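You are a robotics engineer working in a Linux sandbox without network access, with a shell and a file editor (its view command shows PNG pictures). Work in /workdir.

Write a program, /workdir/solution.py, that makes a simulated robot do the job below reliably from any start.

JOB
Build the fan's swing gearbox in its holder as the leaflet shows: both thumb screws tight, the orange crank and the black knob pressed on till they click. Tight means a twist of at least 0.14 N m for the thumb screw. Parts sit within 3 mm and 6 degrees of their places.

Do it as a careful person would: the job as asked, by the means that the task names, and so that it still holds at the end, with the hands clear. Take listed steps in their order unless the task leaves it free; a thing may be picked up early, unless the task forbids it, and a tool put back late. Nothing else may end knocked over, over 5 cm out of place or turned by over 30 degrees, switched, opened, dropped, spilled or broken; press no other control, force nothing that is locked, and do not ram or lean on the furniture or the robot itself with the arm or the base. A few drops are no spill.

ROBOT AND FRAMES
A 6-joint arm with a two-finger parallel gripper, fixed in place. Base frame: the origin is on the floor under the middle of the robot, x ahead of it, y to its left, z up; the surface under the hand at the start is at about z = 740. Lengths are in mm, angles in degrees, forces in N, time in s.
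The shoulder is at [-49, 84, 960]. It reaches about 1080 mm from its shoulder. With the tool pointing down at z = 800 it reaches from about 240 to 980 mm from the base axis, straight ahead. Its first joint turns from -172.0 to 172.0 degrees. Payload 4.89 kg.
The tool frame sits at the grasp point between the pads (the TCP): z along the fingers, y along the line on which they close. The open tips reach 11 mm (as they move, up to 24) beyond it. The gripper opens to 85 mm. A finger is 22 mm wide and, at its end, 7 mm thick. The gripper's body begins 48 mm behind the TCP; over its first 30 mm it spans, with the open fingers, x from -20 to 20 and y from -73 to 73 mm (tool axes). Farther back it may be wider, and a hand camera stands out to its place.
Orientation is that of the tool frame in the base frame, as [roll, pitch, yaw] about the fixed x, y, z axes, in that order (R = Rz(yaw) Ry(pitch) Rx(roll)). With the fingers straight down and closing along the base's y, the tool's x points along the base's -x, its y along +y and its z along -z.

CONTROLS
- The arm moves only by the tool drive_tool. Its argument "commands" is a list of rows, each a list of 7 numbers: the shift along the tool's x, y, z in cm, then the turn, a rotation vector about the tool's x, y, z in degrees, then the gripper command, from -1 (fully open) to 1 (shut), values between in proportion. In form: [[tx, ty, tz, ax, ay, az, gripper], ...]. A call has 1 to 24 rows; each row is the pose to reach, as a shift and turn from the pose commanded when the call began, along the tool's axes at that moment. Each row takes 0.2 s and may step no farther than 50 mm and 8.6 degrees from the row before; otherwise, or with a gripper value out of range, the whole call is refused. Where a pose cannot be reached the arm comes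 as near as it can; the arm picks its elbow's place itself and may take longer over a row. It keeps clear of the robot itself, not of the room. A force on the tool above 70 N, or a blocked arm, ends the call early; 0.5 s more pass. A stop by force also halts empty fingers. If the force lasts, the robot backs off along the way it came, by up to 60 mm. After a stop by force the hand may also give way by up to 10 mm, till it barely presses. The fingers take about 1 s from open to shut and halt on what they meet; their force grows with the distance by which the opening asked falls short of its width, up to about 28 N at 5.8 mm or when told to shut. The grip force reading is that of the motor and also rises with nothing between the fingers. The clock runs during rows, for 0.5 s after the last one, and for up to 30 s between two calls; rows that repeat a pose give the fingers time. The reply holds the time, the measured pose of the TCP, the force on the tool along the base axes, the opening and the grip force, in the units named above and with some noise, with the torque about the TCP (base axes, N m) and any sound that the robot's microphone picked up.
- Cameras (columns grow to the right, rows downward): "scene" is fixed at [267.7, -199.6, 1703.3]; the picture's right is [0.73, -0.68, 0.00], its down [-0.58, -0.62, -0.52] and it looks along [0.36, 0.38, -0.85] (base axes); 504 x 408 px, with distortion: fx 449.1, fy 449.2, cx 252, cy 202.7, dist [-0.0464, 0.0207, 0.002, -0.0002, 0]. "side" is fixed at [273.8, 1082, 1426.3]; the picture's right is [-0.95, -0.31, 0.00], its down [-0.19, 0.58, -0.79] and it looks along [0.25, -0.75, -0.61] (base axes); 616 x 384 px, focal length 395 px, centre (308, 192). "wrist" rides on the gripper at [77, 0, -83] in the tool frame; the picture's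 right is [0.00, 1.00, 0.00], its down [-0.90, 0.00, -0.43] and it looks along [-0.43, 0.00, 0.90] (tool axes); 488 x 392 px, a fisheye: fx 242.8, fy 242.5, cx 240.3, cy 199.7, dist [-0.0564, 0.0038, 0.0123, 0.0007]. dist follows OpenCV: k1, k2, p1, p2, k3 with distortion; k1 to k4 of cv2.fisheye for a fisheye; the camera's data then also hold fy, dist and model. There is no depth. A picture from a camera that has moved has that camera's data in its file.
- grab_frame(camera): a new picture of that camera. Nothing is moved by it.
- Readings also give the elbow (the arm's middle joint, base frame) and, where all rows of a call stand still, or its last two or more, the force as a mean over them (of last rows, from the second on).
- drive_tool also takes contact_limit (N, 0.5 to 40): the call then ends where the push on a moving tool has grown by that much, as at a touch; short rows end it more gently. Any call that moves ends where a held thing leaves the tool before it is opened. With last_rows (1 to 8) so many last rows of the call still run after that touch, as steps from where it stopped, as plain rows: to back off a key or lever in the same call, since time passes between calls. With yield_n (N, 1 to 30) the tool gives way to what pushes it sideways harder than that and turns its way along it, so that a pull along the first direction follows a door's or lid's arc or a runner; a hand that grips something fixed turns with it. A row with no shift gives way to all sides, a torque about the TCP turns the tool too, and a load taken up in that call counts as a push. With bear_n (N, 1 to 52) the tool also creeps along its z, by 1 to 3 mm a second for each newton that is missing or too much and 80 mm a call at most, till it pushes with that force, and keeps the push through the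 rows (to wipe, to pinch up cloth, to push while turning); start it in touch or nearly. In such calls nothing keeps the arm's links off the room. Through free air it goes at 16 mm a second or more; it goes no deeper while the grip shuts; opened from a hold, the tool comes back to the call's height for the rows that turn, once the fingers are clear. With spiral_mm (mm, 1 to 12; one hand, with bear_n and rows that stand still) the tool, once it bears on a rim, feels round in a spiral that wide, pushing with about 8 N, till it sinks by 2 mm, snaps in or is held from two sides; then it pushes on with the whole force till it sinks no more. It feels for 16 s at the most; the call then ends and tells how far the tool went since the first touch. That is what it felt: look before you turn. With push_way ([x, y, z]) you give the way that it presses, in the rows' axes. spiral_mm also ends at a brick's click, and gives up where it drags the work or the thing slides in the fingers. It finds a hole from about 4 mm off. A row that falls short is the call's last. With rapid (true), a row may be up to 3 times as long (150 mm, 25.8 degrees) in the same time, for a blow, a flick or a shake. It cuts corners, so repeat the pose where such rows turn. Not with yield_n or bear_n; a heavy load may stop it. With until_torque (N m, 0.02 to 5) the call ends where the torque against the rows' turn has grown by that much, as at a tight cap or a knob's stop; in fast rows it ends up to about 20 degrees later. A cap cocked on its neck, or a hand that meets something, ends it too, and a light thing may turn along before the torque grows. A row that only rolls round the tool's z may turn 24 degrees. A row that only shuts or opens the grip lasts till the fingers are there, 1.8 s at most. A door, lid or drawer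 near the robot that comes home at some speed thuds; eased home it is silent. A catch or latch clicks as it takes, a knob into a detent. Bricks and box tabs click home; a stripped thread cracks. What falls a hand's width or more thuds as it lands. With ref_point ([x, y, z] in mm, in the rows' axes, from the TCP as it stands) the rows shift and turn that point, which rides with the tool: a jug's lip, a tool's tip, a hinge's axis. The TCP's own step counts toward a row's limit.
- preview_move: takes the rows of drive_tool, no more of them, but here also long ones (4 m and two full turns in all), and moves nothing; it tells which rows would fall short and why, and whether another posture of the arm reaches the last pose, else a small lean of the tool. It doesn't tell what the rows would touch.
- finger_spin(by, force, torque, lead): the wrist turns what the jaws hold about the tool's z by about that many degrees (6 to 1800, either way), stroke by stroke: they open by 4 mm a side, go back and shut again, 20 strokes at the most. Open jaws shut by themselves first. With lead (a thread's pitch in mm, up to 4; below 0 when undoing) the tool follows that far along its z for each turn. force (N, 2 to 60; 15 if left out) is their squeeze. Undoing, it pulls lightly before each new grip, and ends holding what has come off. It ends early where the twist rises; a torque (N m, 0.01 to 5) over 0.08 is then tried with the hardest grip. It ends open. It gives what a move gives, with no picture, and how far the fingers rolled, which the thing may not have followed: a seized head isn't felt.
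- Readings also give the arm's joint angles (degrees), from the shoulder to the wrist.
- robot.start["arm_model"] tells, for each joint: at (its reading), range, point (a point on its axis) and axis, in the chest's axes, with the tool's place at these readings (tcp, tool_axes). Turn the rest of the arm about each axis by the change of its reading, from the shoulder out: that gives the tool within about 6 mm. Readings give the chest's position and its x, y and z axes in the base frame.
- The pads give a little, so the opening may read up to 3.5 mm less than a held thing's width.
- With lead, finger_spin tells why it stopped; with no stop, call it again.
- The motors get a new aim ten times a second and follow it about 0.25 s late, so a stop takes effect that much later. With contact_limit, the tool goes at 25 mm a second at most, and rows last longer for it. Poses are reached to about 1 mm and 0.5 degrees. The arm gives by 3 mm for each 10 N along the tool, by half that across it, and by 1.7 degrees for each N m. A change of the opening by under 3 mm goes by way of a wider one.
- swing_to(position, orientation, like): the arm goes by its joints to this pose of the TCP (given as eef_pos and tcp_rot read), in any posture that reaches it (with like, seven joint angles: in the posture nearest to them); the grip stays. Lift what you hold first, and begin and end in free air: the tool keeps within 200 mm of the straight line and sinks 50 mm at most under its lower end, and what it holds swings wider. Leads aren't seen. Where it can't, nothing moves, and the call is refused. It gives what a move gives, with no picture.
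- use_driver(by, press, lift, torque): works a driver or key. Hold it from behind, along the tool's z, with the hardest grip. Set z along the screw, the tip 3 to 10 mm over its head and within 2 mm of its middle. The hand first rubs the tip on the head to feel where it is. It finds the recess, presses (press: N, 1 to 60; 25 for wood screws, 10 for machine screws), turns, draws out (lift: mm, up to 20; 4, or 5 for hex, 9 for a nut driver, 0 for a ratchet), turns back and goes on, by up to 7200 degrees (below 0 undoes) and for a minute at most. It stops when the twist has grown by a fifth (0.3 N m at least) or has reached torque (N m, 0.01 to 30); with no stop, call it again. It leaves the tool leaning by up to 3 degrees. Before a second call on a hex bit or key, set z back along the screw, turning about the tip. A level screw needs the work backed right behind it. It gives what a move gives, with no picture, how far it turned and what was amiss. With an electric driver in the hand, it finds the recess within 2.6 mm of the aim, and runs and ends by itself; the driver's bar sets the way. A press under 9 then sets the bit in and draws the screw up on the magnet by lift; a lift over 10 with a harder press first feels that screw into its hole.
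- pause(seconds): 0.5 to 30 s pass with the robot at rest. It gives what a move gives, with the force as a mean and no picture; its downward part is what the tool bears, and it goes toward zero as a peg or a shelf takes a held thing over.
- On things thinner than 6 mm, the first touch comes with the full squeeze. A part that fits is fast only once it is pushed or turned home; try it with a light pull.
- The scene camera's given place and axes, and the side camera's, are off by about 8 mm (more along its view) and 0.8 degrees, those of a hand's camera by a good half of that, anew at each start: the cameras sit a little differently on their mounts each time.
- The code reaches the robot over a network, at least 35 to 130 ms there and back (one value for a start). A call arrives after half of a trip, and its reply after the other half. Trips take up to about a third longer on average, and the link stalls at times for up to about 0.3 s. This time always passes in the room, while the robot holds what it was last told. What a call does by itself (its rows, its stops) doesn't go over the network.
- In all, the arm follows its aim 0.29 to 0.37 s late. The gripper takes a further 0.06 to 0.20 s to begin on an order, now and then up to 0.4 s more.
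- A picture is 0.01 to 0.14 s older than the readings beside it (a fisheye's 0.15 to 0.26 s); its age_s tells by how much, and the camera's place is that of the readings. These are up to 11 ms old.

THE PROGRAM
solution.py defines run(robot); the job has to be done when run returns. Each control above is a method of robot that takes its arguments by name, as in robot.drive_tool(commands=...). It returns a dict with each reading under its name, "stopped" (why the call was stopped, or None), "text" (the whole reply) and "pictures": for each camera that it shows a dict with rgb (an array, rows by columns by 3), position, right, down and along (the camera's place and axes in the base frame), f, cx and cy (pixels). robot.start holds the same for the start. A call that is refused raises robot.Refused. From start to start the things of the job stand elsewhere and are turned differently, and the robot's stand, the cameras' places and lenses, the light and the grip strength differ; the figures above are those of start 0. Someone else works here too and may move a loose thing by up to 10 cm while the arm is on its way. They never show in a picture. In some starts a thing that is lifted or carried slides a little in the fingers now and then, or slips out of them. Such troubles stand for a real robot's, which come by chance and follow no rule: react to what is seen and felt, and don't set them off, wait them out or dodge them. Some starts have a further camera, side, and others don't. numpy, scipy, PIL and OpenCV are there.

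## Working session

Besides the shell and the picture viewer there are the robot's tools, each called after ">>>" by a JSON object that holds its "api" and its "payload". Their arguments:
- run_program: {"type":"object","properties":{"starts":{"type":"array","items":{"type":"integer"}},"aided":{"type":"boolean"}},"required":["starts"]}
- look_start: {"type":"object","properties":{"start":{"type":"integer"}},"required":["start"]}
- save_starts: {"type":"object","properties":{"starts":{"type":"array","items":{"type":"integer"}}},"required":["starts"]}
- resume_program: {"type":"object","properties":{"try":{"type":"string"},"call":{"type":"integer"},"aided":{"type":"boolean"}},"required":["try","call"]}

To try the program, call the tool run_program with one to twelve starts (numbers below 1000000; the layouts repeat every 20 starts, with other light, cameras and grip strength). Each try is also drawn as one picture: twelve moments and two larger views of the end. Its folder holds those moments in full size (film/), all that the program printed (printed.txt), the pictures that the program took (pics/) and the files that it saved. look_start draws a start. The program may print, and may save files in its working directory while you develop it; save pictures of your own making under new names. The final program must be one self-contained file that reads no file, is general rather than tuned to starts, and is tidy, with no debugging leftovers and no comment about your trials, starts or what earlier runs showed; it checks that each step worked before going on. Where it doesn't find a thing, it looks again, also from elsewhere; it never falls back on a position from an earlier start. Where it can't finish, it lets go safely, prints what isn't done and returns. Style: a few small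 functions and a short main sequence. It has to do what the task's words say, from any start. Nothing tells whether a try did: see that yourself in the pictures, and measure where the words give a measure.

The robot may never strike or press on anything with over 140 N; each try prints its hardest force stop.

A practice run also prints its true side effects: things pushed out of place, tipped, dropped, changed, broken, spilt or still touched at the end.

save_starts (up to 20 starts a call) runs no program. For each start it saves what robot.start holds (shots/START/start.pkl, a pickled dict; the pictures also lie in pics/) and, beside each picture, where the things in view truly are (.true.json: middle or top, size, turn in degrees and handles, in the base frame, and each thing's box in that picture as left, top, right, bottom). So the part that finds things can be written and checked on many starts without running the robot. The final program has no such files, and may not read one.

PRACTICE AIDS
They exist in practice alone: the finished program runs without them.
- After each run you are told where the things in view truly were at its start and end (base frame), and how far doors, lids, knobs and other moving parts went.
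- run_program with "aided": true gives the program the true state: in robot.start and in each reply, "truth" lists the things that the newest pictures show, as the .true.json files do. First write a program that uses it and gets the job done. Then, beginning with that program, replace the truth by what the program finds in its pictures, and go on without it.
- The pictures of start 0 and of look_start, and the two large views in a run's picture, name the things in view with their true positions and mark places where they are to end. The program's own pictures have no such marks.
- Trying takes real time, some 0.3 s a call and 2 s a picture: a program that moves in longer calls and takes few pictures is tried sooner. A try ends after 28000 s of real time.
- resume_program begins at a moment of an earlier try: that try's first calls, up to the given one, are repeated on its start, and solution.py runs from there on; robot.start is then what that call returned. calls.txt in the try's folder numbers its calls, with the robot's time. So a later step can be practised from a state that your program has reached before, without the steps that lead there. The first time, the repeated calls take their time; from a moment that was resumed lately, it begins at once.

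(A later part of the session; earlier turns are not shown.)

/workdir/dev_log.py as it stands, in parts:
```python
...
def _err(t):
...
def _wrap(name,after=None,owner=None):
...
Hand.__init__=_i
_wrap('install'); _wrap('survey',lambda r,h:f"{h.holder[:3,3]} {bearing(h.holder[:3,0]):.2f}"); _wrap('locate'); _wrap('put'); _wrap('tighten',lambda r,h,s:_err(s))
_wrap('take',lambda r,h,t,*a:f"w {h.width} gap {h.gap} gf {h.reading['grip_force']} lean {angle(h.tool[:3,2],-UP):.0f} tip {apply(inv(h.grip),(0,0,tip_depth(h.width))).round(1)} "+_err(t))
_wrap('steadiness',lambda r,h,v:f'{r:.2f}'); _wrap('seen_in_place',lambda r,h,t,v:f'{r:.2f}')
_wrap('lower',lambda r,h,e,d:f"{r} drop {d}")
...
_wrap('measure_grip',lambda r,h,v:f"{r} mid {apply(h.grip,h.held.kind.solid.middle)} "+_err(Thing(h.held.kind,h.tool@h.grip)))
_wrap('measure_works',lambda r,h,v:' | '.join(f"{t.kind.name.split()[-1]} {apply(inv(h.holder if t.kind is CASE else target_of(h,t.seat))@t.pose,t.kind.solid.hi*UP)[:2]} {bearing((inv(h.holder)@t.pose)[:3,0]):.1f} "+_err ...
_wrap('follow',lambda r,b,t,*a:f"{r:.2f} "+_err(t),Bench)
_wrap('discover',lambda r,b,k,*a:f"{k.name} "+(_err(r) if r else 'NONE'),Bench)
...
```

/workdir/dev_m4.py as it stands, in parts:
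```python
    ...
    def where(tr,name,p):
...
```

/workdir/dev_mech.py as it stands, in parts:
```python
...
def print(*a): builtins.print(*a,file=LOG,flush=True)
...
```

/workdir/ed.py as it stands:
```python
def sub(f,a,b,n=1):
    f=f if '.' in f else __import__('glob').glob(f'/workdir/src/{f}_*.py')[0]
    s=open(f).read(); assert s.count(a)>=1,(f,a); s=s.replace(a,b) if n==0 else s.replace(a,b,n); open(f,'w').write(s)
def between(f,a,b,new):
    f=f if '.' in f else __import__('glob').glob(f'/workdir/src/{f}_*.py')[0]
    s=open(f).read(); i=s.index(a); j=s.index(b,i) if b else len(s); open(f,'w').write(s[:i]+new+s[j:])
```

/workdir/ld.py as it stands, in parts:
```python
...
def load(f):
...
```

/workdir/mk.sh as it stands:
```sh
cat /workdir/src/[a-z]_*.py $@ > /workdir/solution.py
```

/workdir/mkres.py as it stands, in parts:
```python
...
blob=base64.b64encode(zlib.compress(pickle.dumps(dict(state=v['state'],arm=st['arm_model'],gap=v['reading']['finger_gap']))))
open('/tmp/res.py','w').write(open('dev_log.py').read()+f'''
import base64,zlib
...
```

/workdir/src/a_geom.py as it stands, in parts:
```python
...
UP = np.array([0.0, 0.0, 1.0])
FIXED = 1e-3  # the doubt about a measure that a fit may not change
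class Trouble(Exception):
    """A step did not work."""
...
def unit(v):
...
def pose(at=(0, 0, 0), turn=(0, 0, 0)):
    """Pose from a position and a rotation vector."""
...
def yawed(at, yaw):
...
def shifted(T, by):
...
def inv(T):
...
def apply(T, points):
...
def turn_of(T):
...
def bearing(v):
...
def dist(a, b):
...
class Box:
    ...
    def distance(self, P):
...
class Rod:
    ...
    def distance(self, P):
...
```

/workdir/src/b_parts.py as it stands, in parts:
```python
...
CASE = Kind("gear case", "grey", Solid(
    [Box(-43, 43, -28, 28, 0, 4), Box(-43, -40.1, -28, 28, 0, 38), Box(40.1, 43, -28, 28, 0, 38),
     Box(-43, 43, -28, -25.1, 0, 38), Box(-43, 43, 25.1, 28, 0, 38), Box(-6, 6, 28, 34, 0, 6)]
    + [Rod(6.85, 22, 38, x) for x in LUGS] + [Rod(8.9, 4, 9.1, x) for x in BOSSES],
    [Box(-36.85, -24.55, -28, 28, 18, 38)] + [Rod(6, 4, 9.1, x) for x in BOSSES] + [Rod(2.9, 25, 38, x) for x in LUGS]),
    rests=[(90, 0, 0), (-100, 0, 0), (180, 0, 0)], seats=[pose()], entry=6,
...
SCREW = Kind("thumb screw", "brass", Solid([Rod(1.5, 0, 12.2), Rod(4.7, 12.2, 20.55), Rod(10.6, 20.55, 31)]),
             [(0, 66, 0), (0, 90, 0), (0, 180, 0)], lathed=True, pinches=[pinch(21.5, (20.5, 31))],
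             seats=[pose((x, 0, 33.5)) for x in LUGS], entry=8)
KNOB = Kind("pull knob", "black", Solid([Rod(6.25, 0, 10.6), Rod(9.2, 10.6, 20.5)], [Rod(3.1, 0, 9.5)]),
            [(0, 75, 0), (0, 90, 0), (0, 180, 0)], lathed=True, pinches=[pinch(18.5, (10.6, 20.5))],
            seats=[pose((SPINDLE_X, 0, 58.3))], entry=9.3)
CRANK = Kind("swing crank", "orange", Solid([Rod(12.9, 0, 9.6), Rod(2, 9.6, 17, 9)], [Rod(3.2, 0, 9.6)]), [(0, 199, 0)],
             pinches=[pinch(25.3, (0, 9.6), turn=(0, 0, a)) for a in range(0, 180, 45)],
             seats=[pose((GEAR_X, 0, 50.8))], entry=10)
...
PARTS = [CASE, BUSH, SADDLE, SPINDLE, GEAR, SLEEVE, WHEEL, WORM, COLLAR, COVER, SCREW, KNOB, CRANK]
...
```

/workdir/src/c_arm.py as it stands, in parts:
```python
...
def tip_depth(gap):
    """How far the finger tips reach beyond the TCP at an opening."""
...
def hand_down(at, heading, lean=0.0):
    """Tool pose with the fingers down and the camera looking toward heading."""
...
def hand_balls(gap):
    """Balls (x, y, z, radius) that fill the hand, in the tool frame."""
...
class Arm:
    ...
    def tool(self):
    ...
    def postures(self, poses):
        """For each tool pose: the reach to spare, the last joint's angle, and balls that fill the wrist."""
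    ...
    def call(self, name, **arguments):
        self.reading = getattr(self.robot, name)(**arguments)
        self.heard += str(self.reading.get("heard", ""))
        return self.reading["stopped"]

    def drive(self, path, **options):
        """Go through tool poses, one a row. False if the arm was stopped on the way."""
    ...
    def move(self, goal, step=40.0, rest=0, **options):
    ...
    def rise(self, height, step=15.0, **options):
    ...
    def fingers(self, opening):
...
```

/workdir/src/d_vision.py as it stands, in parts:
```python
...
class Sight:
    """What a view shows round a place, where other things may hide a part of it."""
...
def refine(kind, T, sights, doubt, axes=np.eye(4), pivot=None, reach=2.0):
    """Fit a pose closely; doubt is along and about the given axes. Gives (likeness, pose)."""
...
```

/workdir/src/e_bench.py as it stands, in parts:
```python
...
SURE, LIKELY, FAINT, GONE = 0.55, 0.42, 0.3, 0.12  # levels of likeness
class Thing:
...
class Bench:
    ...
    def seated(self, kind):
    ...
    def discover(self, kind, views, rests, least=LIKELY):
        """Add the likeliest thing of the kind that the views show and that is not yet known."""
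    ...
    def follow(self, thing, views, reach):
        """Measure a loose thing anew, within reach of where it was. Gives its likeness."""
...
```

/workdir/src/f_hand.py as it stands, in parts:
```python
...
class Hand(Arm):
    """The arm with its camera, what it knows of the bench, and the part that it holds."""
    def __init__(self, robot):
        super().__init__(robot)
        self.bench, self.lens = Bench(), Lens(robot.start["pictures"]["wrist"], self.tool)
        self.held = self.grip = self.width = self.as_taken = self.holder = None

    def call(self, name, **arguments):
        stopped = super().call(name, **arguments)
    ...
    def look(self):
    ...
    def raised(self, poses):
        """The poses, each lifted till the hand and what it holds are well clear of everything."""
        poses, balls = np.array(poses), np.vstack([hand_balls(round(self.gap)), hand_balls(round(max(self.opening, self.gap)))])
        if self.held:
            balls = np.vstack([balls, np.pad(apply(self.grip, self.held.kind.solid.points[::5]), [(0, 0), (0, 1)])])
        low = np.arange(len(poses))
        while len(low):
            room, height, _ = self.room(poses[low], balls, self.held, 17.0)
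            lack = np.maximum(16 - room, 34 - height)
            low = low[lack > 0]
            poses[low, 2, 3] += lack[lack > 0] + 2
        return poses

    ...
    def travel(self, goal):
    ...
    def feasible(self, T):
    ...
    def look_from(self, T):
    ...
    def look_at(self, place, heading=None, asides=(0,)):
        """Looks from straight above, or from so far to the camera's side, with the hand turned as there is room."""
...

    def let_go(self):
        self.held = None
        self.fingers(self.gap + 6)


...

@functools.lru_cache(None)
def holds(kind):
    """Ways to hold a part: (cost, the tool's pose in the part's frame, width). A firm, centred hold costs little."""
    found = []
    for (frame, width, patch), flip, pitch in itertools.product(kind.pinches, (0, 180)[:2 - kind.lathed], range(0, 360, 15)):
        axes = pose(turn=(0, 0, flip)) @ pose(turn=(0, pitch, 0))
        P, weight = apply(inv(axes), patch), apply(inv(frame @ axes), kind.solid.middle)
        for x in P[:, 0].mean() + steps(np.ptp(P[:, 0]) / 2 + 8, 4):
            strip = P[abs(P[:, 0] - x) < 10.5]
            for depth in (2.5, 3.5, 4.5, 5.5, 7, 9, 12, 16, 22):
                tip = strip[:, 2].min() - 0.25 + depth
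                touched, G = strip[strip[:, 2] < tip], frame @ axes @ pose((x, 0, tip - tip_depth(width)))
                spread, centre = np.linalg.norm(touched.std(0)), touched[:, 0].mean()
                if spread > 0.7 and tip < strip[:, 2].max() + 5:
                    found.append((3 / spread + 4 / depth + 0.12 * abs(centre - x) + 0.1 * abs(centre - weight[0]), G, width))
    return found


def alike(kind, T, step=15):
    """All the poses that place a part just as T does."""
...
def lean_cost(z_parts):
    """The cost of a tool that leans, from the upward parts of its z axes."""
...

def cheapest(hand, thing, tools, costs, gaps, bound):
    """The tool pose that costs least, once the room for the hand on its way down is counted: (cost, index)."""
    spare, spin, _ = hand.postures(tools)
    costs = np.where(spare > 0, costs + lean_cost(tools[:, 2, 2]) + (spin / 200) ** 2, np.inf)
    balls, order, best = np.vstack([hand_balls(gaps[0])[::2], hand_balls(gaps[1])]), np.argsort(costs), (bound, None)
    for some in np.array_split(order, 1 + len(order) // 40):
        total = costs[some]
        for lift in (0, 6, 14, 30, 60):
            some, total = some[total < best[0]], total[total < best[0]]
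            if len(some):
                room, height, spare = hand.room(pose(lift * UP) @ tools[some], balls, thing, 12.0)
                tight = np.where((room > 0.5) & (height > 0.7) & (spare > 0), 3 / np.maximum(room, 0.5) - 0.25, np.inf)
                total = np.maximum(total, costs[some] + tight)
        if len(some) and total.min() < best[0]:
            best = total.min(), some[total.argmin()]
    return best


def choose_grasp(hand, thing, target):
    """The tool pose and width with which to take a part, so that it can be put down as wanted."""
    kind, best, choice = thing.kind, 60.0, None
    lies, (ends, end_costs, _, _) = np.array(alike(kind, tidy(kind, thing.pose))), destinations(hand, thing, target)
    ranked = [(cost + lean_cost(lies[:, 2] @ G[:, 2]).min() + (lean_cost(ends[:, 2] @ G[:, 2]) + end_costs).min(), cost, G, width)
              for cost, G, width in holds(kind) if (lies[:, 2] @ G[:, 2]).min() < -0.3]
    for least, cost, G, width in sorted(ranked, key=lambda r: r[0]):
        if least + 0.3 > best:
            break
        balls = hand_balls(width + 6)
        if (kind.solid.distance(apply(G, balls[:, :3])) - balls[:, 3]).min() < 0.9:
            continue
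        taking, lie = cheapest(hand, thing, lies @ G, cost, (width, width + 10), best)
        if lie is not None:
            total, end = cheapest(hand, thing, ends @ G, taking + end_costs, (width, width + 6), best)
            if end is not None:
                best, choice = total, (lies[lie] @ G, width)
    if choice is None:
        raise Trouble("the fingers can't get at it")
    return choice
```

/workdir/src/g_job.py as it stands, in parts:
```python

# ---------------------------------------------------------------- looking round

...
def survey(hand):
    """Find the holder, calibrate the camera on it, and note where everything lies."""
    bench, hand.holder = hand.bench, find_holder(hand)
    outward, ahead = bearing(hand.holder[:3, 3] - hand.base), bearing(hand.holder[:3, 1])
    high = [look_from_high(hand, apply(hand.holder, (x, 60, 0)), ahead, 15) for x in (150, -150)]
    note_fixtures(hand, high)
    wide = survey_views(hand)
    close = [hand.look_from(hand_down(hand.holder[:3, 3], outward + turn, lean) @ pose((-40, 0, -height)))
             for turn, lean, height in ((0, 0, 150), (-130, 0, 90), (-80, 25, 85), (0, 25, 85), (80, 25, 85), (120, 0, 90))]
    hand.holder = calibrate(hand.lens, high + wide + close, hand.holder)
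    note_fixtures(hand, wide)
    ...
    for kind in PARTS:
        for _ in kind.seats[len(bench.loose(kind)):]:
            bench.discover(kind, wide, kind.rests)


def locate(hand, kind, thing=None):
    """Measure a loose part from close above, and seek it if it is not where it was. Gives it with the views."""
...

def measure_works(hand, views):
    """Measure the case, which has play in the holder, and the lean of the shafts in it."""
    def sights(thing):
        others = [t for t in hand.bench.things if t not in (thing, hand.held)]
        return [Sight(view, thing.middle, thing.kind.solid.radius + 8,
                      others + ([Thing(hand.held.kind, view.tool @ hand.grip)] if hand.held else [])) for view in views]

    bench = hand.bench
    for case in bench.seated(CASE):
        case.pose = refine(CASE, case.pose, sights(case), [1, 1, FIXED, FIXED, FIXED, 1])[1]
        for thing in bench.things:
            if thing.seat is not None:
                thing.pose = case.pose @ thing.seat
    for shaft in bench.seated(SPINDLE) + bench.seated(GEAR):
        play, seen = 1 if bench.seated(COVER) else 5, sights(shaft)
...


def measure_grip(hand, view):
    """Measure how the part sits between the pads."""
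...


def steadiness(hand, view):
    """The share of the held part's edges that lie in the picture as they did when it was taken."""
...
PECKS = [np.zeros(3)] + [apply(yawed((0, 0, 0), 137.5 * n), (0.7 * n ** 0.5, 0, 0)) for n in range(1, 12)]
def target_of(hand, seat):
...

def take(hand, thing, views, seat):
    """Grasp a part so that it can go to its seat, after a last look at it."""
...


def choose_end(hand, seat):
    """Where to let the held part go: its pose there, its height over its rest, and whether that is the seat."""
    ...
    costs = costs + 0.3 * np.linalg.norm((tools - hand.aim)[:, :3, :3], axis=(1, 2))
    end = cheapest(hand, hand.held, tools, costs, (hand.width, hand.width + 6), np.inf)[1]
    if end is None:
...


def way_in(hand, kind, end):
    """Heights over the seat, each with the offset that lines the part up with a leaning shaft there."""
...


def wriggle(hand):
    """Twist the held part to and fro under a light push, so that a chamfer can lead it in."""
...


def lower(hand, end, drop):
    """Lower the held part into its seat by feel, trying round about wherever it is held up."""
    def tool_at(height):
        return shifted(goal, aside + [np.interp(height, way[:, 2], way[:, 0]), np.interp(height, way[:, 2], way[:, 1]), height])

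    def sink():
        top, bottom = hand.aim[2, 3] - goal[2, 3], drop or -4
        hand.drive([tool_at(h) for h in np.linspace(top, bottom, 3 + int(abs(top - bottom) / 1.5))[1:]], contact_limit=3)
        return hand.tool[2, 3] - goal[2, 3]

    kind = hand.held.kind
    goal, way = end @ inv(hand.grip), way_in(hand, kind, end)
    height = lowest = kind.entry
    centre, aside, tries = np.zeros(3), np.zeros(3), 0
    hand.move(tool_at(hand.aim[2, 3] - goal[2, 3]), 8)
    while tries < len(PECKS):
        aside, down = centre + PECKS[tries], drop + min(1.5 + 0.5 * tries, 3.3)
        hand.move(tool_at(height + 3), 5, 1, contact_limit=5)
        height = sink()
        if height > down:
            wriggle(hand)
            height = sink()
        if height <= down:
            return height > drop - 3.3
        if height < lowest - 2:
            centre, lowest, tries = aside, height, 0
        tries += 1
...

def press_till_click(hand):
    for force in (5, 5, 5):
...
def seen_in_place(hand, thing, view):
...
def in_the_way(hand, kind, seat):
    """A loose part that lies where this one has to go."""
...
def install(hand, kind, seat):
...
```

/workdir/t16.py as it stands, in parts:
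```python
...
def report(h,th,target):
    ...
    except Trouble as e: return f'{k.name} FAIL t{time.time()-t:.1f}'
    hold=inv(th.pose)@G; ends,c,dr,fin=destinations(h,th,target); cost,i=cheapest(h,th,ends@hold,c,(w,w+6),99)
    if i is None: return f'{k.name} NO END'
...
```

```bash
cd /workdir && cat runs/01[5-8]_start*/log.txt | grep measure_works | grep -oE "(spindle|gear) \[[^|]*" | sed -E 's/\[.*tilt//' | sort | uniq -c | tr -s ' ' | tr '\n' ';'; python - <<'E'
import pickle
d=pickle.load(open('runs/018_start24/data.pkl','rb'))
for i in (103,):
    print([t for t in d['views'][i]['truth'] if t['name'] in('large gear',)])
E
DOTS=1 N=300 C=4 PAD=10 python show.py 018_start24:gear:102,103 018_start39:gear:105,106
```

```text
 28 gear 0/0 ; 33 gear 1/0 ; 6 gear 1/1 ; 14 gear 2/0 ; 2 gear 2/2 ; 7 gear 3/0 ; 6 gear 4/0 ; 3 gear 5/0 ; 47 spindle 0/0 ; 44 spindle 1/0 ; 5 spindle 1/1 ; 1 spindle 1/2 ; 11 spindle 2/0 ; 1 spindle 2/2 ; 1 spindle 3/0 ; 1 spindle 5/0 ;[{'name': 'large gear', 'centre': [444.0, 703.0, 783.0], 'size': [37.0, 37.0, 55.0], 'yaw': 69.0, 'tilt': 0, 'foot_top_z': [756.0, 811.0]}]
```

View /workdir/v/a.png

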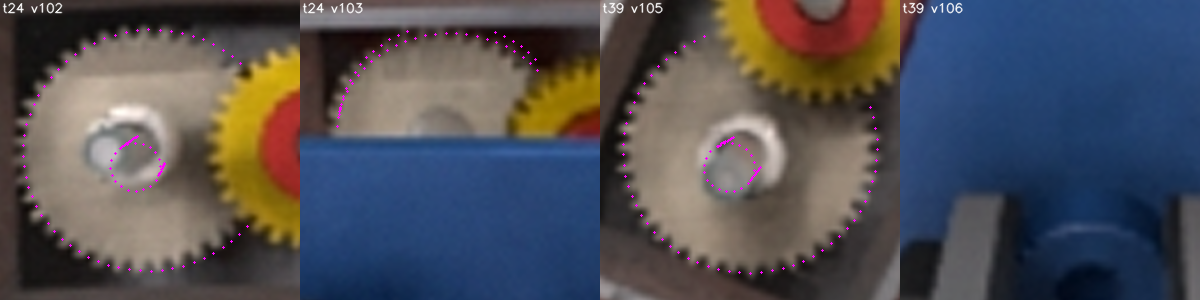

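```bash
cd /workdir && cat > moved.py <<'E'
# lists the things that moved between pictures while neither held nor seated
import sys,pickle,glob,numpy as np
for f in sorted(sum((glob.glob(f'runs/{a}*/data.pkl') for a in sys.argv[1:]),[])):
    d=pickle.load(open(f,'rb')); V=d['views']
    for i in range(1,len(V)):
        a,b=V[i-1],V[i]; held={v['state']['things'][v['state']['held']][0] for v in (a,b) if v['state']['held'] is not None}
        for n in {t['name'] for t in b['truth']}-held:
            A=[t for t in a['truth'] if t['name']==n]; B=[t for t in b['truth'] if t['name']==n]
            if len(A)!=len(B): continue
            new=[t for t in B if min(np.linalg.norm(np.subtract(t['centre'],u['centre'])) for u in A)>3]
            old=[t for t in A if min(np.linalg.norm(np.subtract(t['centre'],u['centre'])) for u in B)>3]
            if new and old and not (a['tag'][-1]=='take' and a['reading']['grip_force']>12): print(f[5:-9],f'v{i}',a['tag'][-1],'>',b['tag'],n,old[0]['centre'],old[0]['tilt'],new[0]['centre'],new[0]['tilt'],'tcp',np.round(a['reading']['eef_pos']),np.round(b['reading']['eef_pos']))
E
python moved.py 016 018 | sed 's/\.0//g'
```

```text
016_start21 v109 take > ('worm shaft', 'locate') worm shaft [49, 955, 756] 15 [46, 952, 756] 15 tcp [ 56. 951. 802.] [130. 890. 800.]
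016_start21 v148 is_seated > ('pull knob', 'locate') thumb screw [291, 643, 799] 0 [291, 643, 794] 0 tcp [220. 717. 854.] [458. 759. 799.]
016_start21 v157 locate > ('swing crank', 'take') swing crank [262, 388, 749] 0 [299, 442, 749] 0 tcp [286. 474. 799.] [260. 392. 802.]
016_start23 v121 is_seated > ('pull knob', 'locate') thumb screw [396, 608, 799] 0 [397, 608, 794] 0 tcp [324. 680. 854.] [538. 487. 799.]
016_start24 v97 take > ('clutch collar', 'locate') clutch collar [817, 632, 743] 0 [834, 582, 743] 0 tcp [813. 630. 792.] [768. 549. 799.]
016_start25 v127 is_seated > ('pull knob', 'locate') thumb screw [325, 680, 799] 0 [325, 679, 794] 0 tcp [335. 681. 858.] [462. 795. 802.]
016_start28 v118 is_seated > ('pull knob', 'locate') thumb screw [396, 537, 799] 0 [397, 537, 794] 0 tcp [326. 610. 854.] [524. 763. 844.]
016_start29 v123 is_seated > ('pull knob', 'locate') thumb screw [710, 299, 799] 0 [711, 299, 794] 0 tcp [711. 401. 854.] [682.  13. 798.]
018_start24 v16 survey > ('survey',) thumb screw [455, 624, 755] 0 [448, 568, 748] 65 tcp [450. 747. 900.] [447. 674. 840.]
018_start24 v121 is_seated > ('pull knob', 'locate') thumb screw [468, 678, 799] 0 [468, 678, 794] 0 tcp [395. 750. 854.] [630. 636. 801.]
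018_start30 v117 is_seated > ('pull knob', 'locate') thumb screw [289, 714, 799] 0 [289, 715, 794] 0 tcp [289. 714. 854.] [510. 748. 799.]
018_start31 v19 survey > ('gear case', 'locate') brass bush [581, 504, 746] 0 [682, 348, 746] 0 tcp [684. 220. 841.] [791. 244. 822.]
018_start31 v21 locate > ('gear case', 'take') large gear [706, 254, 777] 0 [689, 265, 774] 32 tcp [762. 318. 822.] [706. 254. 804.]
018_start35 v21 locate > ('gear case', 'take') large gear [662, 321, 777] 0 [656, 339, 774] 32 tcp [715. 395. 823.] [661. 321. 806.]
018_start39 v77 locate > ('worm wheel', 'take') worm wheel [539, 273, 743] 0 [475, 226, 743] 0 tcp [614. 222. 800.] [539. 273. 799.]
018_start39 v126 is_seated > ('pull knob', 'locate') thumb screw [660, 299, 799] 0 [660, 299, 794] 0 tcp [645. 396. 855.] [556. -38. 799.]
018_start42 v117 is_seated > ('pull knob', 'locate') thumb screw [289, 644, 799] 0 [289, 644, 794] 0 tcp [290. 642. 854.] [641. 427. 797.]
```

```bash
cd /workdir && export OMP_NUM_THREADS=1 OPENBLAS_NUM_THREADS=1 && python - <<'E'
from ed import *
sub('f','''        poses, balls = np.array(poses), np.vstack([hand_balls(round(self.gap)), hand_balls(round(max(self.opening, self.gap)))])
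''','''        gaps = np.linspace(self.gap, self.opening, 1 if self.held else 2 + int(abs(self.gap - self.opening) / 30))
        poses, balls = np.array(poses), np.vstack([hand_balls(round(gap)) for gap in gaps])
''')
sub('c','''@functools.lru_cache(None)
def hand_solid''','''def backed(tools, way):
    """Tool poses, drawn back along the pads as steeply upward as can be."""
    tools, across = np.array(tools), tools[..., :3, 1]
    tools[..., :3, 3] += way * unit(UP - across * across[..., 2:])
    return tools


@functools.lru_cache(None)
def hand_solid''')
sub('f','''        self.held = self.grip = self.width = self.as_taken = self.holder = None
''','''        self.held = self.grip = self.width = self.as_taken = self.holder = None
        self.failed_grasps = []
''')
between('f','    def let_go','# ------','''    def let_go(self, opening=0):
        self.held = None
        self.fingers(max(opening, self.gap + 6))
        self.move(backed(self.aim, 20), 8)


''')
between('f','def cheapest','def choose_grasp','''def room_on_part(kind, hold, balls, shifts):
    """The room between a part and the hand round it, for each of some shifts of the tool along its own axes."""
    return (kind.solid.distance(apply(hold, balls[:, :3] + shifts[:, None])) - balls[:, 3]).min(1)


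def cheapest(hand, thing, places, hold, costs, gaps, bound):
    """The place of the part that costs least with this hold, once the hand's way to it is counted: (cost, index)."""
    tools = places @ hold
    spare, spin, _ = hand.postures(tools)
    costs = np.where(spare > 0, costs + lean_cost(tools[:, 2, 2]) + (spin / 200) ** 2, np.inf)
    for failed in hand.failed_grasps:
        costs += 6 * np.exp(-(((tools - failed) * [2, 2, 2, 0.1]) ** 2).sum((1, 2)))
    balls, order, best = np.vstack([hand_balls(gaps[0])[::2], hand_balls(gaps[1])]), np.argsort(costs), (bound, None)
    for some in np.array_split(order, 1 + len(order) // 40):
        total = costs[some]
        for way in (0, 5, 11, 19, 30, 60):
            some, total = some[total < best[0]], total[total < best[0]]
            if len(some):
                poses = backed(tools[some], way)
                room, height, spare = hand.room(poses, balls, thing, 12.0)
                own = room_on_part(thing.kind, hold, hand_balls(gaps[1]), (inv(tools[some]) @ poses)[:, :3, 3])
                free = (room > 0.5) & (height > 0.7) & (spare > 0) & ((own > 0) | (way == 0))
                total = np.maximum(total, costs[some] + np.where(free, 3 / np.maximum(room, 0.5) - 0.25, np.inf))
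        if len(some) and total.min() < best[0]:
            best = total.min(), some[total.argmin()]
    return best


''')
sub('f','''        balls = hand_balls(width + 6)
        if (kind.solid.distance(apply(G, balls[:, :3])) - balls[:, 3]).min() < 0.9:
''','''        if room_on_part(kind, G, hand_balls(width + 6), np.zeros((1, 3))) < 0.9:
''')
sub('f','lies @ G, cost,','lies, G, cost,')
sub('f','ends @ G, taking','ends, G, taking')
sub('g','cheapest(hand, hand.held, tools, costs,','cheapest(hand, hand.held, ends, inv(hand.grip), costs,')
sub('t16.py','ends@hold,c,','ends,hold,c,')
between('g','def measure_works','def measure_grip','''def measure_works(hand, views):
    """Measure the case, which has play in the holder and takes the seated parts along."""
    bench = hand.bench
    for case in bench.seated(CASE):
        others = [t for t in bench.things if t not in (case, hand.held)]
        sights = [Sight(view, case.middle, CASE.solid.radius + 8, others + [Thing(hand.held.kind, view.tool @ hand.grip)])
                  for view in views]
        case.pose = refine(CASE, case.pose, sights, [1, 1, FIXED, FIXED, FIXED, 1])[1]
        for thing in others:
            if thing.seat is not None:
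                thing.pose = case.pose @ thing.seat


''')
between('g','def take','def choose_end','''def approach(hand, thing, views, seat):
    """Hover over a part and take a last look at it. Gives the grasp with which it can go to its seat, and the width."""
    for _ in range(3):
        grasp, width = choose_grasp(hand, thing, target_of(hand, seat))
        hand.opening, before = min(width + 10, 85), Thing(thing.kind, thing.pose)
        hand.travel(hand.raised([backed(grasp, 30)])[0])
        views = views[-2:] + [hand.look()]
        if hand.bench.follow(thing, views, 3) < FAINT or seen_in_place(hand, thing, views[-1]) < 2 * GONE:
            break
        thing.pose = min(alike(thing.kind, thing.pose, 1), key=lambda T: dist(T[:3, :3], before.pose[:3, :3]))
        if dist(thing.middle, before.middle) < 3 and dist(turn_of(thing.pose @ inv(before.pose)), 0) < 8:
            return thing.pose @ inv(before.pose) @ grasp, width
    raise Trouble("it is not where it was seen")


def take(hand, thing, views, seat):
    grasp, width = approach(hand, thing, views, seat)
    hand.move(backed(grasp, 30), 12)
    if hand.move(grasp, 5, 1, contact_limit=4) or dist(hand.tool[:3, 3], grasp[:3, 3]) < 1.5:
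        hand.fingers(0)
    if not -4 < hand.gap - width < 2.5:
        hand.failed_grasps.append(grasp)
        hand.let_go(width + 10)
        raise Trouble("the fingers didn't close on it")
    grip = inv(hand.tool) @ thing.pose
    grip[1, 3] = (inv(grasp) @ thing.pose)[1, 3]
    hand.held, hand.grip, hand.width, hand.as_taken = thing, grip, width, hand.look()


''')
sub('f','''    def let_go(self, opening=0):
        self.held = None
        self.fingers(max(opening, self.gap + 6))
''','''    def let_go(self, opening=0):
        self.held = None
        self.fingers(self.opening or max(opening, self.gap + 6))
''')
between('g','def way_in','def wriggle','')
between('g','def lower','def press_till','''def lower(hand, end, drop):
    """Lower the held part into its seat by feel, trying round about wherever it is held up."""
    def sink():
        hand.rise(goal[2, 3] + (drop or -4) - hand.aim[2, 3], 1.5, contact_limit=3)
        return hand.tool[2, 3] - goal[2, 3]

    goal, centre, tries = end @ inv(hand.grip), np.zeros(3), 0
    height = lowest = hand.held.kind.entry
    hand.move(shifted(goal, (hand.aim[2, 3] - goal[2, 3]) * UP), 8)
    while tries < len(PECKS):
        aside, down = centre + PECKS[tries], drop + min(1.5 + 0.5 * tries, 3.3)
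        hand.move(shifted(goal, aside + (height + 3) * UP), 5, 1, contact_limit=5)
        height = sink()
        if height > down:
            wriggle(hand)
            height = sink()
        if height <= down:
            return height > drop - 3.3
        if height < lowest - 2:
            centre, lowest, tries = aside, height, 0
        tries += 1
        hand.rise(3.5)
    return False


''')
between('dev_log.py',"_wrap('measure_works'","_wrap('follow'","")
E
sh mk.sh dev_log.py; python -c "import solution"; python t16.py 9 11 | cut -c1-140; sed -n '/^def press_till/,$p' src/g_job.py
```

```text
9
gear case       w18 tip[49.1  0.  22. ] lean 0/0 head 90 final True tilt 0 drop 0.0 room 12.0 cost 0.0 t0.6
brass bush      w11.7 tip[-3.8 -1.3  7.5] lean 0/0 head 109 final True tilt 0 drop 0.0 room 2.7 cost 1.0 t1.2
brass bush      w11.7 tip[ 0.  -0.   7.5] lean 0/0 head 139 final True tilt 0 drop 0.0 room 2.7 cost 1.0 t1.2
worm saddle     w7.8 tip[-4.  0.  4.] lean 0/0 head 180 final True tilt 0 drop 0.0 room 1.9 cost 1.5 t1.4
worm saddle     w7.8 tip[ 2.3  0.  18. ] lean 45/45 head 180 final True tilt 0 drop 0.0 room 5.4 cost 5.1 t1.1
clutch spindle  w6 tip[-0.  0. 38.] lean 1/0 head 102 final True tilt 0 drop 0.0 room 12.0 cost 0.0 t0.2
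large gear      w6 tip[-0.  0. 31.] lean 0/0 head 151 final True tilt 0 drop 0.0 room 8.4 cost 0.2 t0.2
gear sleeve     w11.8 tip[0. 0. 3.] lean 0/0 head 143 final True tilt 0 drop 0.0 room 2.9 cost 0.8 t0.3
worm wheel      w29 tip[0.  0.  1.5] lean 0/0 head 144 final True tilt 0 drop 18.0 room 5.1 cost 5.1 t2.4
worm shaft      w74 tip[ 2.4  1.4 37. ] lean 30/0 head 180 final True tilt 90 drop 0.0 room 9.5 cost 0.3 t2.2
clutch collar   w17.6 tip[0.  0.  2.5] lean 0/0 head 36 final True tilt 0 drop 0.0 room 2.2 cost 1.2 t0.5
gearbox cover   w44 tip[3.2 0.  5. ] lean 0/0 head 90 final True tilt 0 drop 0.0 room 8.2 cost 0.3 t1.0
thumb screw     w21.5 tip[ 0.  0. 19.] lean 0/0 head 158 final True tilt 0 drop 0.0 room 11.4 cost 0.1 t0.1
thumb screw     w21.5 tip[ 0.  0. 19.] lean 0/0 head 103 final True tilt 0 drop 0.0 room 11.3 cost 0.0 t0.1
pull knob       w18.5 tip[0.  0.  8.6] lean 0/0 head 112 final True tilt 0 drop 0.0 room 7.9 cost 0.2 t0.1
swing crank     w25.3 tip[-0. -0.  1.] lean 0/0 head 180 final True tilt 0 drop 0.0 room 7.5 cost 0.5 t0.6
11
gear case       w18 tip[49.1 -4.5 22.2] lean 30/30 head 90 final True tilt 0 drop 0.0 room 12.0 cost 2.2 t1.2
brass bush      w11.7 tip[-0.   0.   7.5] lean 0/0 head 90 final True tilt 0 drop 0.0 room 2.7 cost 1.0 t1.1
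brass bush      w11.7 tip[-0.   0.   7.5] lean 0/0 head 144 final True tilt 0 drop 0.0 room 2.7 cost 1.1 t1.0
worm saddle     w7.8 tip[-4.  0.  4.] lean 0/0 head 180 final True tilt 0 drop 0.0 room 1.9 cost 1.5 t1.4
worm saddle     w7.8 tip[-4.  0.  4.] lean 0/0 head 180 final True tilt 0 drop 0.0 room 1.9 cost 1.5 t1.1
clutch spindle  w6 tip[-0.  0. 38.] lean 1/0 head 102 final True tilt 0 drop 0.0 room 12.0 cost 0.0 t0.2
large gear      w6 tip[ 0. -0. 44.] lean 0/0 head 157 final True tilt 0 drop 0.0 room 9.9 cost 0.2 t0.2
gear sleeve     w11.8 tip[-0.  0.  3.] lean 0/0 head 36 final True tilt 0 drop 0.0 room 3.2 cost 0.9 t0.3
worm wheel      w29 tip[ 0.  -0.   1.5] lean 0/0 head 150 final True tilt 0 drop 18.0 room 5.1 cost 5.1 t1.8
worm shaft      w74 tip[ 3.7 -0.  37. ] lean 5/0 head 180 final True tilt 90 drop 0.0 room 9.5 cost 0.4 t1.3
clutch collar   w17.6 tip[0.  0.  2.5] lean 0/0 head 31 final True tilt 0 drop 0.0 room 2.5 cost 1.1 t0.6
gearbox cover   w44 tip[ 3.2 -0.   5. ] lean 0/0 head 90 final True tilt 0 drop 0.0 room 8.2 cost 0.3 t1.0
thumb screw     w21.5 tip[ 0. -0. 19.] lean 0/0 head 155 final True tilt 0 drop 0.0 room 11.4 cost 0.1 t0.1
thumb screw     w21.5 tip[ 0. -0. 19.] lean 0/0 head 105 final True tilt 0 drop 0.0 room 11.4 cost 0.0 t0.1
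pull knob       w18.5 tip[-0.  -0.   8.6] lean 0/0 head 89 final True tilt 0 drop 0.0 room 8.9 cost 0.2 t0.1
swing crank     w25.3 tip[-0.  0.  1.] lean 0/0 head 180 final True tilt 0 drop 0.0 room 7.5 cost 0.6 t0.6
def press_till_click(hand):
    for force in (5, 5, 5):
        if "snap" not in hand.heard:
            hand.rise(-4, 1, contact_limit=force)
    return "snap" in hand.heard


def put(hand, seat):
    """Put the held part into its seat or, where this grasp won't do, on the table. True if it is seated."""
    thing = hand.held
    end, drop, final = choose_end(hand, seat)
    if final:
        heading = bearing(-(end @ inv(hand.grip))[:3, 0])
        views = hand.look_at(end[:3, 3] + thing.kind.entry * UP, heading)
        hand.travel(hand.raised([shifted(end, thing.kind.entry * UP) @ inv(hand.grip)])[0])
        views.append(hand.look())
        steady = [steadiness(hand, view) for view in views]
        hand.heard = ""
        measure_grip(hand, views[-1])
        measure_works(hand, views)
        end, drop, final = choose_end(hand, seat)
    if not final:
        goal = shifted(end, (drop or -1) * UP) @ inv(hand.grip)
        hand.travel(hand.raised([goal])[0])
        hand.move(goal, 3, contact_limit=2.5)
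    elif not lower(hand, end, drop):
        raise Trouble("it doesn't go in")
    elif thing.kind in (KNOB, CRANK) and not press_till_click(hand):
        print(f"The {thing.kind.name} is down in its place, but no click was heard.")
    hand.let_go()
    thing.pose, thing.seat = end, seat if final else None
    return final


def seen_in_place(hand, thing, view):
    sights = [Sight(view, thing.middle, thing.kind.solid.radius + 10, [t for t in hand.bench.things if t is not thing])]
    return refine(thing.kind, thing.pose, sights, [0.4, 0.4, 0.05, 0.5, 0.5, 0.5], reach=1.5)[0]


def is_seated(hand, thing):
    """Look whether a part has stayed in its seat; if not, it counts as loose again."""
    looks = (lambda: hand.look_from(hand.aim), lambda: hand.look_at(thing.middle)[0])
    if all(seen_in_place(hand, thing, look()) < GONE for look in looks):
        thing.seat = None
    return thing.seat is not None


def in_the_way(hand, kind, seat):
    """A loose part that lies where this one has to go."""
    points = np.vstack([apply(shifted(target_of(hand, seat), lift * UP), kind.solid.points) for lift in (0, 10, 20)])
    return next((t for other in PARTS for t in hand.bench.loose(other)
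                 if other is not kind and other.solid.distance(apply(inv(t.pose), points)).min() < 4), None)


def install(hand, kind, seat):
    for _ in range(10):
        try:
            if not hand.held:
                blocker = in_the_way(hand, kind, seat)
                goal = None if blocker else seat
                thing, views = locate(hand, blocker.kind if blocker else kind, blocker)
                take(hand, thing, views, goal)
            if put(hand, goal) and is_seated(hand, thing):
                return
        except Trouble as trouble:
            print(f"The {kind.name}: {trouble}.")
            goal = None
    raise Trouble(f"the {kind.name} could not be fitted")


# ---------------------------------------------------------------- the screws

def tighten(hand, screw):
    """Run a thumb screw down in long strokes, then twist it tight."""
    def rolled(spin, sunk):
        return shifted(level, -sunk * UP) @ yawed((0, 0, 0), spin)

    level = hand_down(apply(screw.pose, (0, 0, 19.5 + tip_depth(21.5))), bearing(screw.middle - hand.base))
    level, sunk = level @ yawed((0, 0, 0), -hand.postures([level])[1][0]), 0.0
    hand.opening = 30
    hand.travel(hand.raised([rolled(-150, 0)])[0])
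    if not hand.move(rolled(-150, 0), 5, contact_limit=4):
        raise Trouble("the fingers met something")
    for _ in range(12):
        hand.fingers(17.5)
        free = hand.drive([rolled(spin, sunk + (spin + 150) / 360 * 0.7) for spin in range(-135, 151, 15)], until_torque=0.08)
        sunk = min(sunk + 0.58, 4.2)
        hand.fingers(30)
        back = np.linspace(hand.postures([hand.aim])[1][0], -150 if free else 0, 15)
        hand.drive([hand.aim @ yawed((0, 0, 0), spin - back[0]) for spin in back[1:]] + [rolled(back[-1], sunk)])
        if not free:
            break
    tight = 0
    for _ in range(8):
        stopped = hand.call("finger_spin", by=200, force=60, torque=0.2, lead=0.7)
        hand.aim = hand.tool
        tight = tight + 1 if "rose to the torque" in (stopped or "") else 0
        if tight == 2:
            return
    raise Trouble("a thumb screw doesn't get tight")


def run(robot):
    hand = Hand(robot)
    try:
        survey(hand)
        for kind in PARTS:
            for seat in kind.seats:
                install(hand, kind, seat)
            if kind is SCREW:
                for screw in hand.bench.seated(SCREW):
                    tighten(hand, screw)
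    except Trouble as trouble:
        print(f"Not done: {trouble}.")
    hand.rise(100)
```

```bash
cd /workdir && export OMP_NUM_THREADS=1 OPENBLAS_NUM_THREADS=1 && python - <<'E'
from ed import *
sub('f','''                    found.append((3 / spread + 4 / depth + 0.12 * abs(centre - x) + 0.1 * abs(centre - weight[0]), G, width))
''','''                    levers = 0.12 * abs(centre - x) + 0.1 * abs(centre - weight[0]) + 0.03 * abs(weight[1])
                    found.append((3 / spread + 4 / depth + levers, G, width))
''')
sub('c','''        self.reading = getattr(self.robot, name)(**arguments)
''','''        try:
            self.reading = getattr(self.robot, name)(**arguments)
        except self.robot.Refused as refusal:
            raise Trouble(f"a move was refused ({refusal})") from refusal
''')
between('g','def press_till_click','def in_the_way','''def press_till_click(hand):
    """Push the held part on, harder step by step. True if it has clicked."""
    for _ in range(4):
        if "snap" not in hand.heard:
            hand.rise(-1.5, 0.5)
    return "snap" in hand.heard


def set_down(hand):
    thing, (end, drop, _) = hand.held, choose_end(hand, None)
    goal = shifted(end, (drop or -2) * UP) @ inv(hand.grip)
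    hand.travel(hand.raised([goal])[0])
    hand.move(goal, 3, contact_limit=2.5)
    hand.let_go()
    thing.pose = end


def put(hand, seat):
    """Put the held part into its seat. False if it can't get there as it is held."""
    thing, (end, drop, final) = hand.held, choose_end(hand, seat)
    if not final:
        return False
    over = shifted(end, thing.kind.entry * UP)
    views = hand.look_at(over[:3, 3], bearing(-(over @ inv(hand.grip))[:3, 0]))
    hand.travel(hand.raised([over @ inv(hand.grip)])[0])
    views.append(hand.look())
    if max([steadiness(hand, view) for view in views]) < 0.25:
        raise Trouble("it has slid in the fingers")
    measure_grip(hand, views[-1])
    measure_works(hand, views)
    end, drop, final = choose_end(hand, seat)
    hand.heard = ""
    if not final or not lower(hand, end, drop):
        raise Trouble("it doesn't go in")
    if thing.kind in (KNOB, CRANK) and not press_till_click(hand):
        print(f"The {thing.kind.name} is pressed down in its place, but no click was heard.")
    hand.let_go()
    thing.pose, thing.seat = end, seat
    return True


def seen_in_place(hand, thing, view, lift=0):
    """The likeness of a thing where it is thought to be, or so much higher."""
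    sights = [Sight(view, thing.middle, thing.kind.solid.radius + 18, [t for t in hand.bench.things if t is not thing])]
    return refine(thing.kind, shifted(thing.pose, lift * UP), sights, [0.4, 0.4, 0.05, 0.5, 0.5, 0.5], reach=1.5)[0]


def is_seated(hand, thing):
    """Look whether a part is there in its seat and right down; in doubt, look again from above."""
    def shown(view):
        down, *higher = [seen_in_place(hand, thing, view, lift) for lift in (0, 4.5, 7, 10)]
        return down > max(GONE, max(higher) - 0.2)

    return shown(hand.look_from(hand.aim)) or all(map(shown, hand.look_at(thing.middle, asides=(-45, 45))))


''')
between('g','def install','# ------','''def install(hand, kind, seat):
    """Try once to bring a part to its seat, or else to clear the seat. True if the part sits there."""
    if hand.held:
        set_down(hand)
    blocker = in_the_way(hand, kind, seat)
    thing, views = locate(hand, blocker.kind if blocker else kind, blocker)
    take(hand, thing, views, None if blocker else seat)
    if not blocker and put(hand, seat) and not is_seated(hand, thing):
        thing.seat = None
        raise Trouble("it doesn't sit in its place")
    return thing.seat is not None


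''')
between('g','def tighten',None,'''def run_down(hand, screw):
    """Turn a thumb screw in long strokes till it bears."""
    def rolled(spin, sunk):
        return shifted(level, -sunk * UP) @ yawed((0, 0, 0), spin)

    level = hand_down(apply(screw.pose, (0, 0, 19.5 + tip_depth(21.5))), bearing(screw.middle - hand.base))
    level, sunk = level @ yawed((0, 0, 0), -hand.postures([level])[1][0]), 0.0
    hand.opening = 30
    hand.travel(hand.raised([rolled(-150, 0)])[0])
    if not hand.move(rolled(-150, 0), 5, contact_limit=4):
        raise Trouble("the fingers met something")
    for _ in range(12):
        hand.fingers(17.5)
        free = hand.drive([rolled(spin, sunk + (spin + 150) / 360 * LEAD) for spin in range(-135, 151, 15)], until_torque=0.08)
        sunk = min(sunk + 300 / 360 * LEAD, THREAD - 0.3)
        hand.fingers(30)
        back = np.linspace(hand.postures([hand.aim])[1][0], -150 if free else 0, 15)
        hand.drive([hand.aim @ yawed((0, 0, 0), spin - back[0]) for spin in back[1:]] + [rolled(back[-1], sunk)])
        if not free:
            break


def tighten(hand, screw, seat):
    """True once the full twist has come up twice running and the head is seen down in its seat."""
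    run_down(hand, screw)
    tight = []
    while len(tight) < 8 and tight[-2:] != [True, True]:
        tight.append("rose to the torque" in (hand.call("finger_spin", by=200, force=60, torque=TWIST, lead=LEAD) or ""))
    hand.aim, screw.seat, screw.pose = hand.tool, seat, target_of(hand, seat)
    return all(tight[-2:]) and is_seated(hand, screw)


# ---------------------------------------------------------------- the job

def persist(task, tries, step, *arguments):
    """Repeat a step till it has worked."""
    for _ in range(tries):
        try:
            if step(*arguments):
                return
        except Trouble as trouble:
            print(f"Trying to {task}: {trouble}.")
    raise Trouble(f"could not {task}")


def assemble(hand):
    for kind in PARTS:
        for seat in kind.seats:
            persist(f"fit the {kind.name}", 12, install, hand, kind, seat)
        for screw in hand.bench.seated(kind) if kind is SCREW else []:
            persist("tighten a thumb screw", 2, tighten, hand, screw, shifted(screw.seat, -THREAD * UP))


def withdraw(hand):
    if hand.held:
        set_down(hand)
    hand.travel(hand.feasible(shifted(hand.aim, 100 * UP)))
    return True


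def run(robot):
    hand = Hand(robot)
    try:
        persist("find the holder and the parts", 2, survey, hand)
        assemble(hand)
    except Trouble as trouble:
        missing = [kind.name for kind in PARTS if len(hand.bench.seated(kind)) < len(kind.seats)]
        print(f"Not done: {trouble}. Still to be fitted: {', '.join(missing)}.")
    try:
        persist("take the hand away", 3, withdraw, hand)
    except Trouble as trouble:
        print(f"Not done: {trouble}.")
''')
sub('g','''            bench.discover(kind, wide, kind.rests)
''','''            bench.discover(kind, wide, kind.rests)
    return True
''')
sub('g','''# ---------------------------------------------------------------- the screws
''','''# ---------------------------------------------------------------- the screws

LEAD, THREAD = 0.7, 4.5  # how far a thumb screw sinks in one turn, and in all
TWIST = 0.2  # N m; the job asks for 0.14 at least

''')
sub('dev_log.py',"lambda r,h,s:_err(s))","lambda r,h,s,_:f'{r} '+_err(s)); _wrap('set_down',lambda r,h:'')")
sub('dev_log.py',"_wrap('seen_in_place',lambda r,h,t,v:f'{r:.2f}')","_wrap('seen_in_place',lambda r,h,t,v,l=0:f'{r:.2f} lift {l}')")
E
sh mk.sh dev_log.py; python -c "import solution"
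```

```text
(no output)
```

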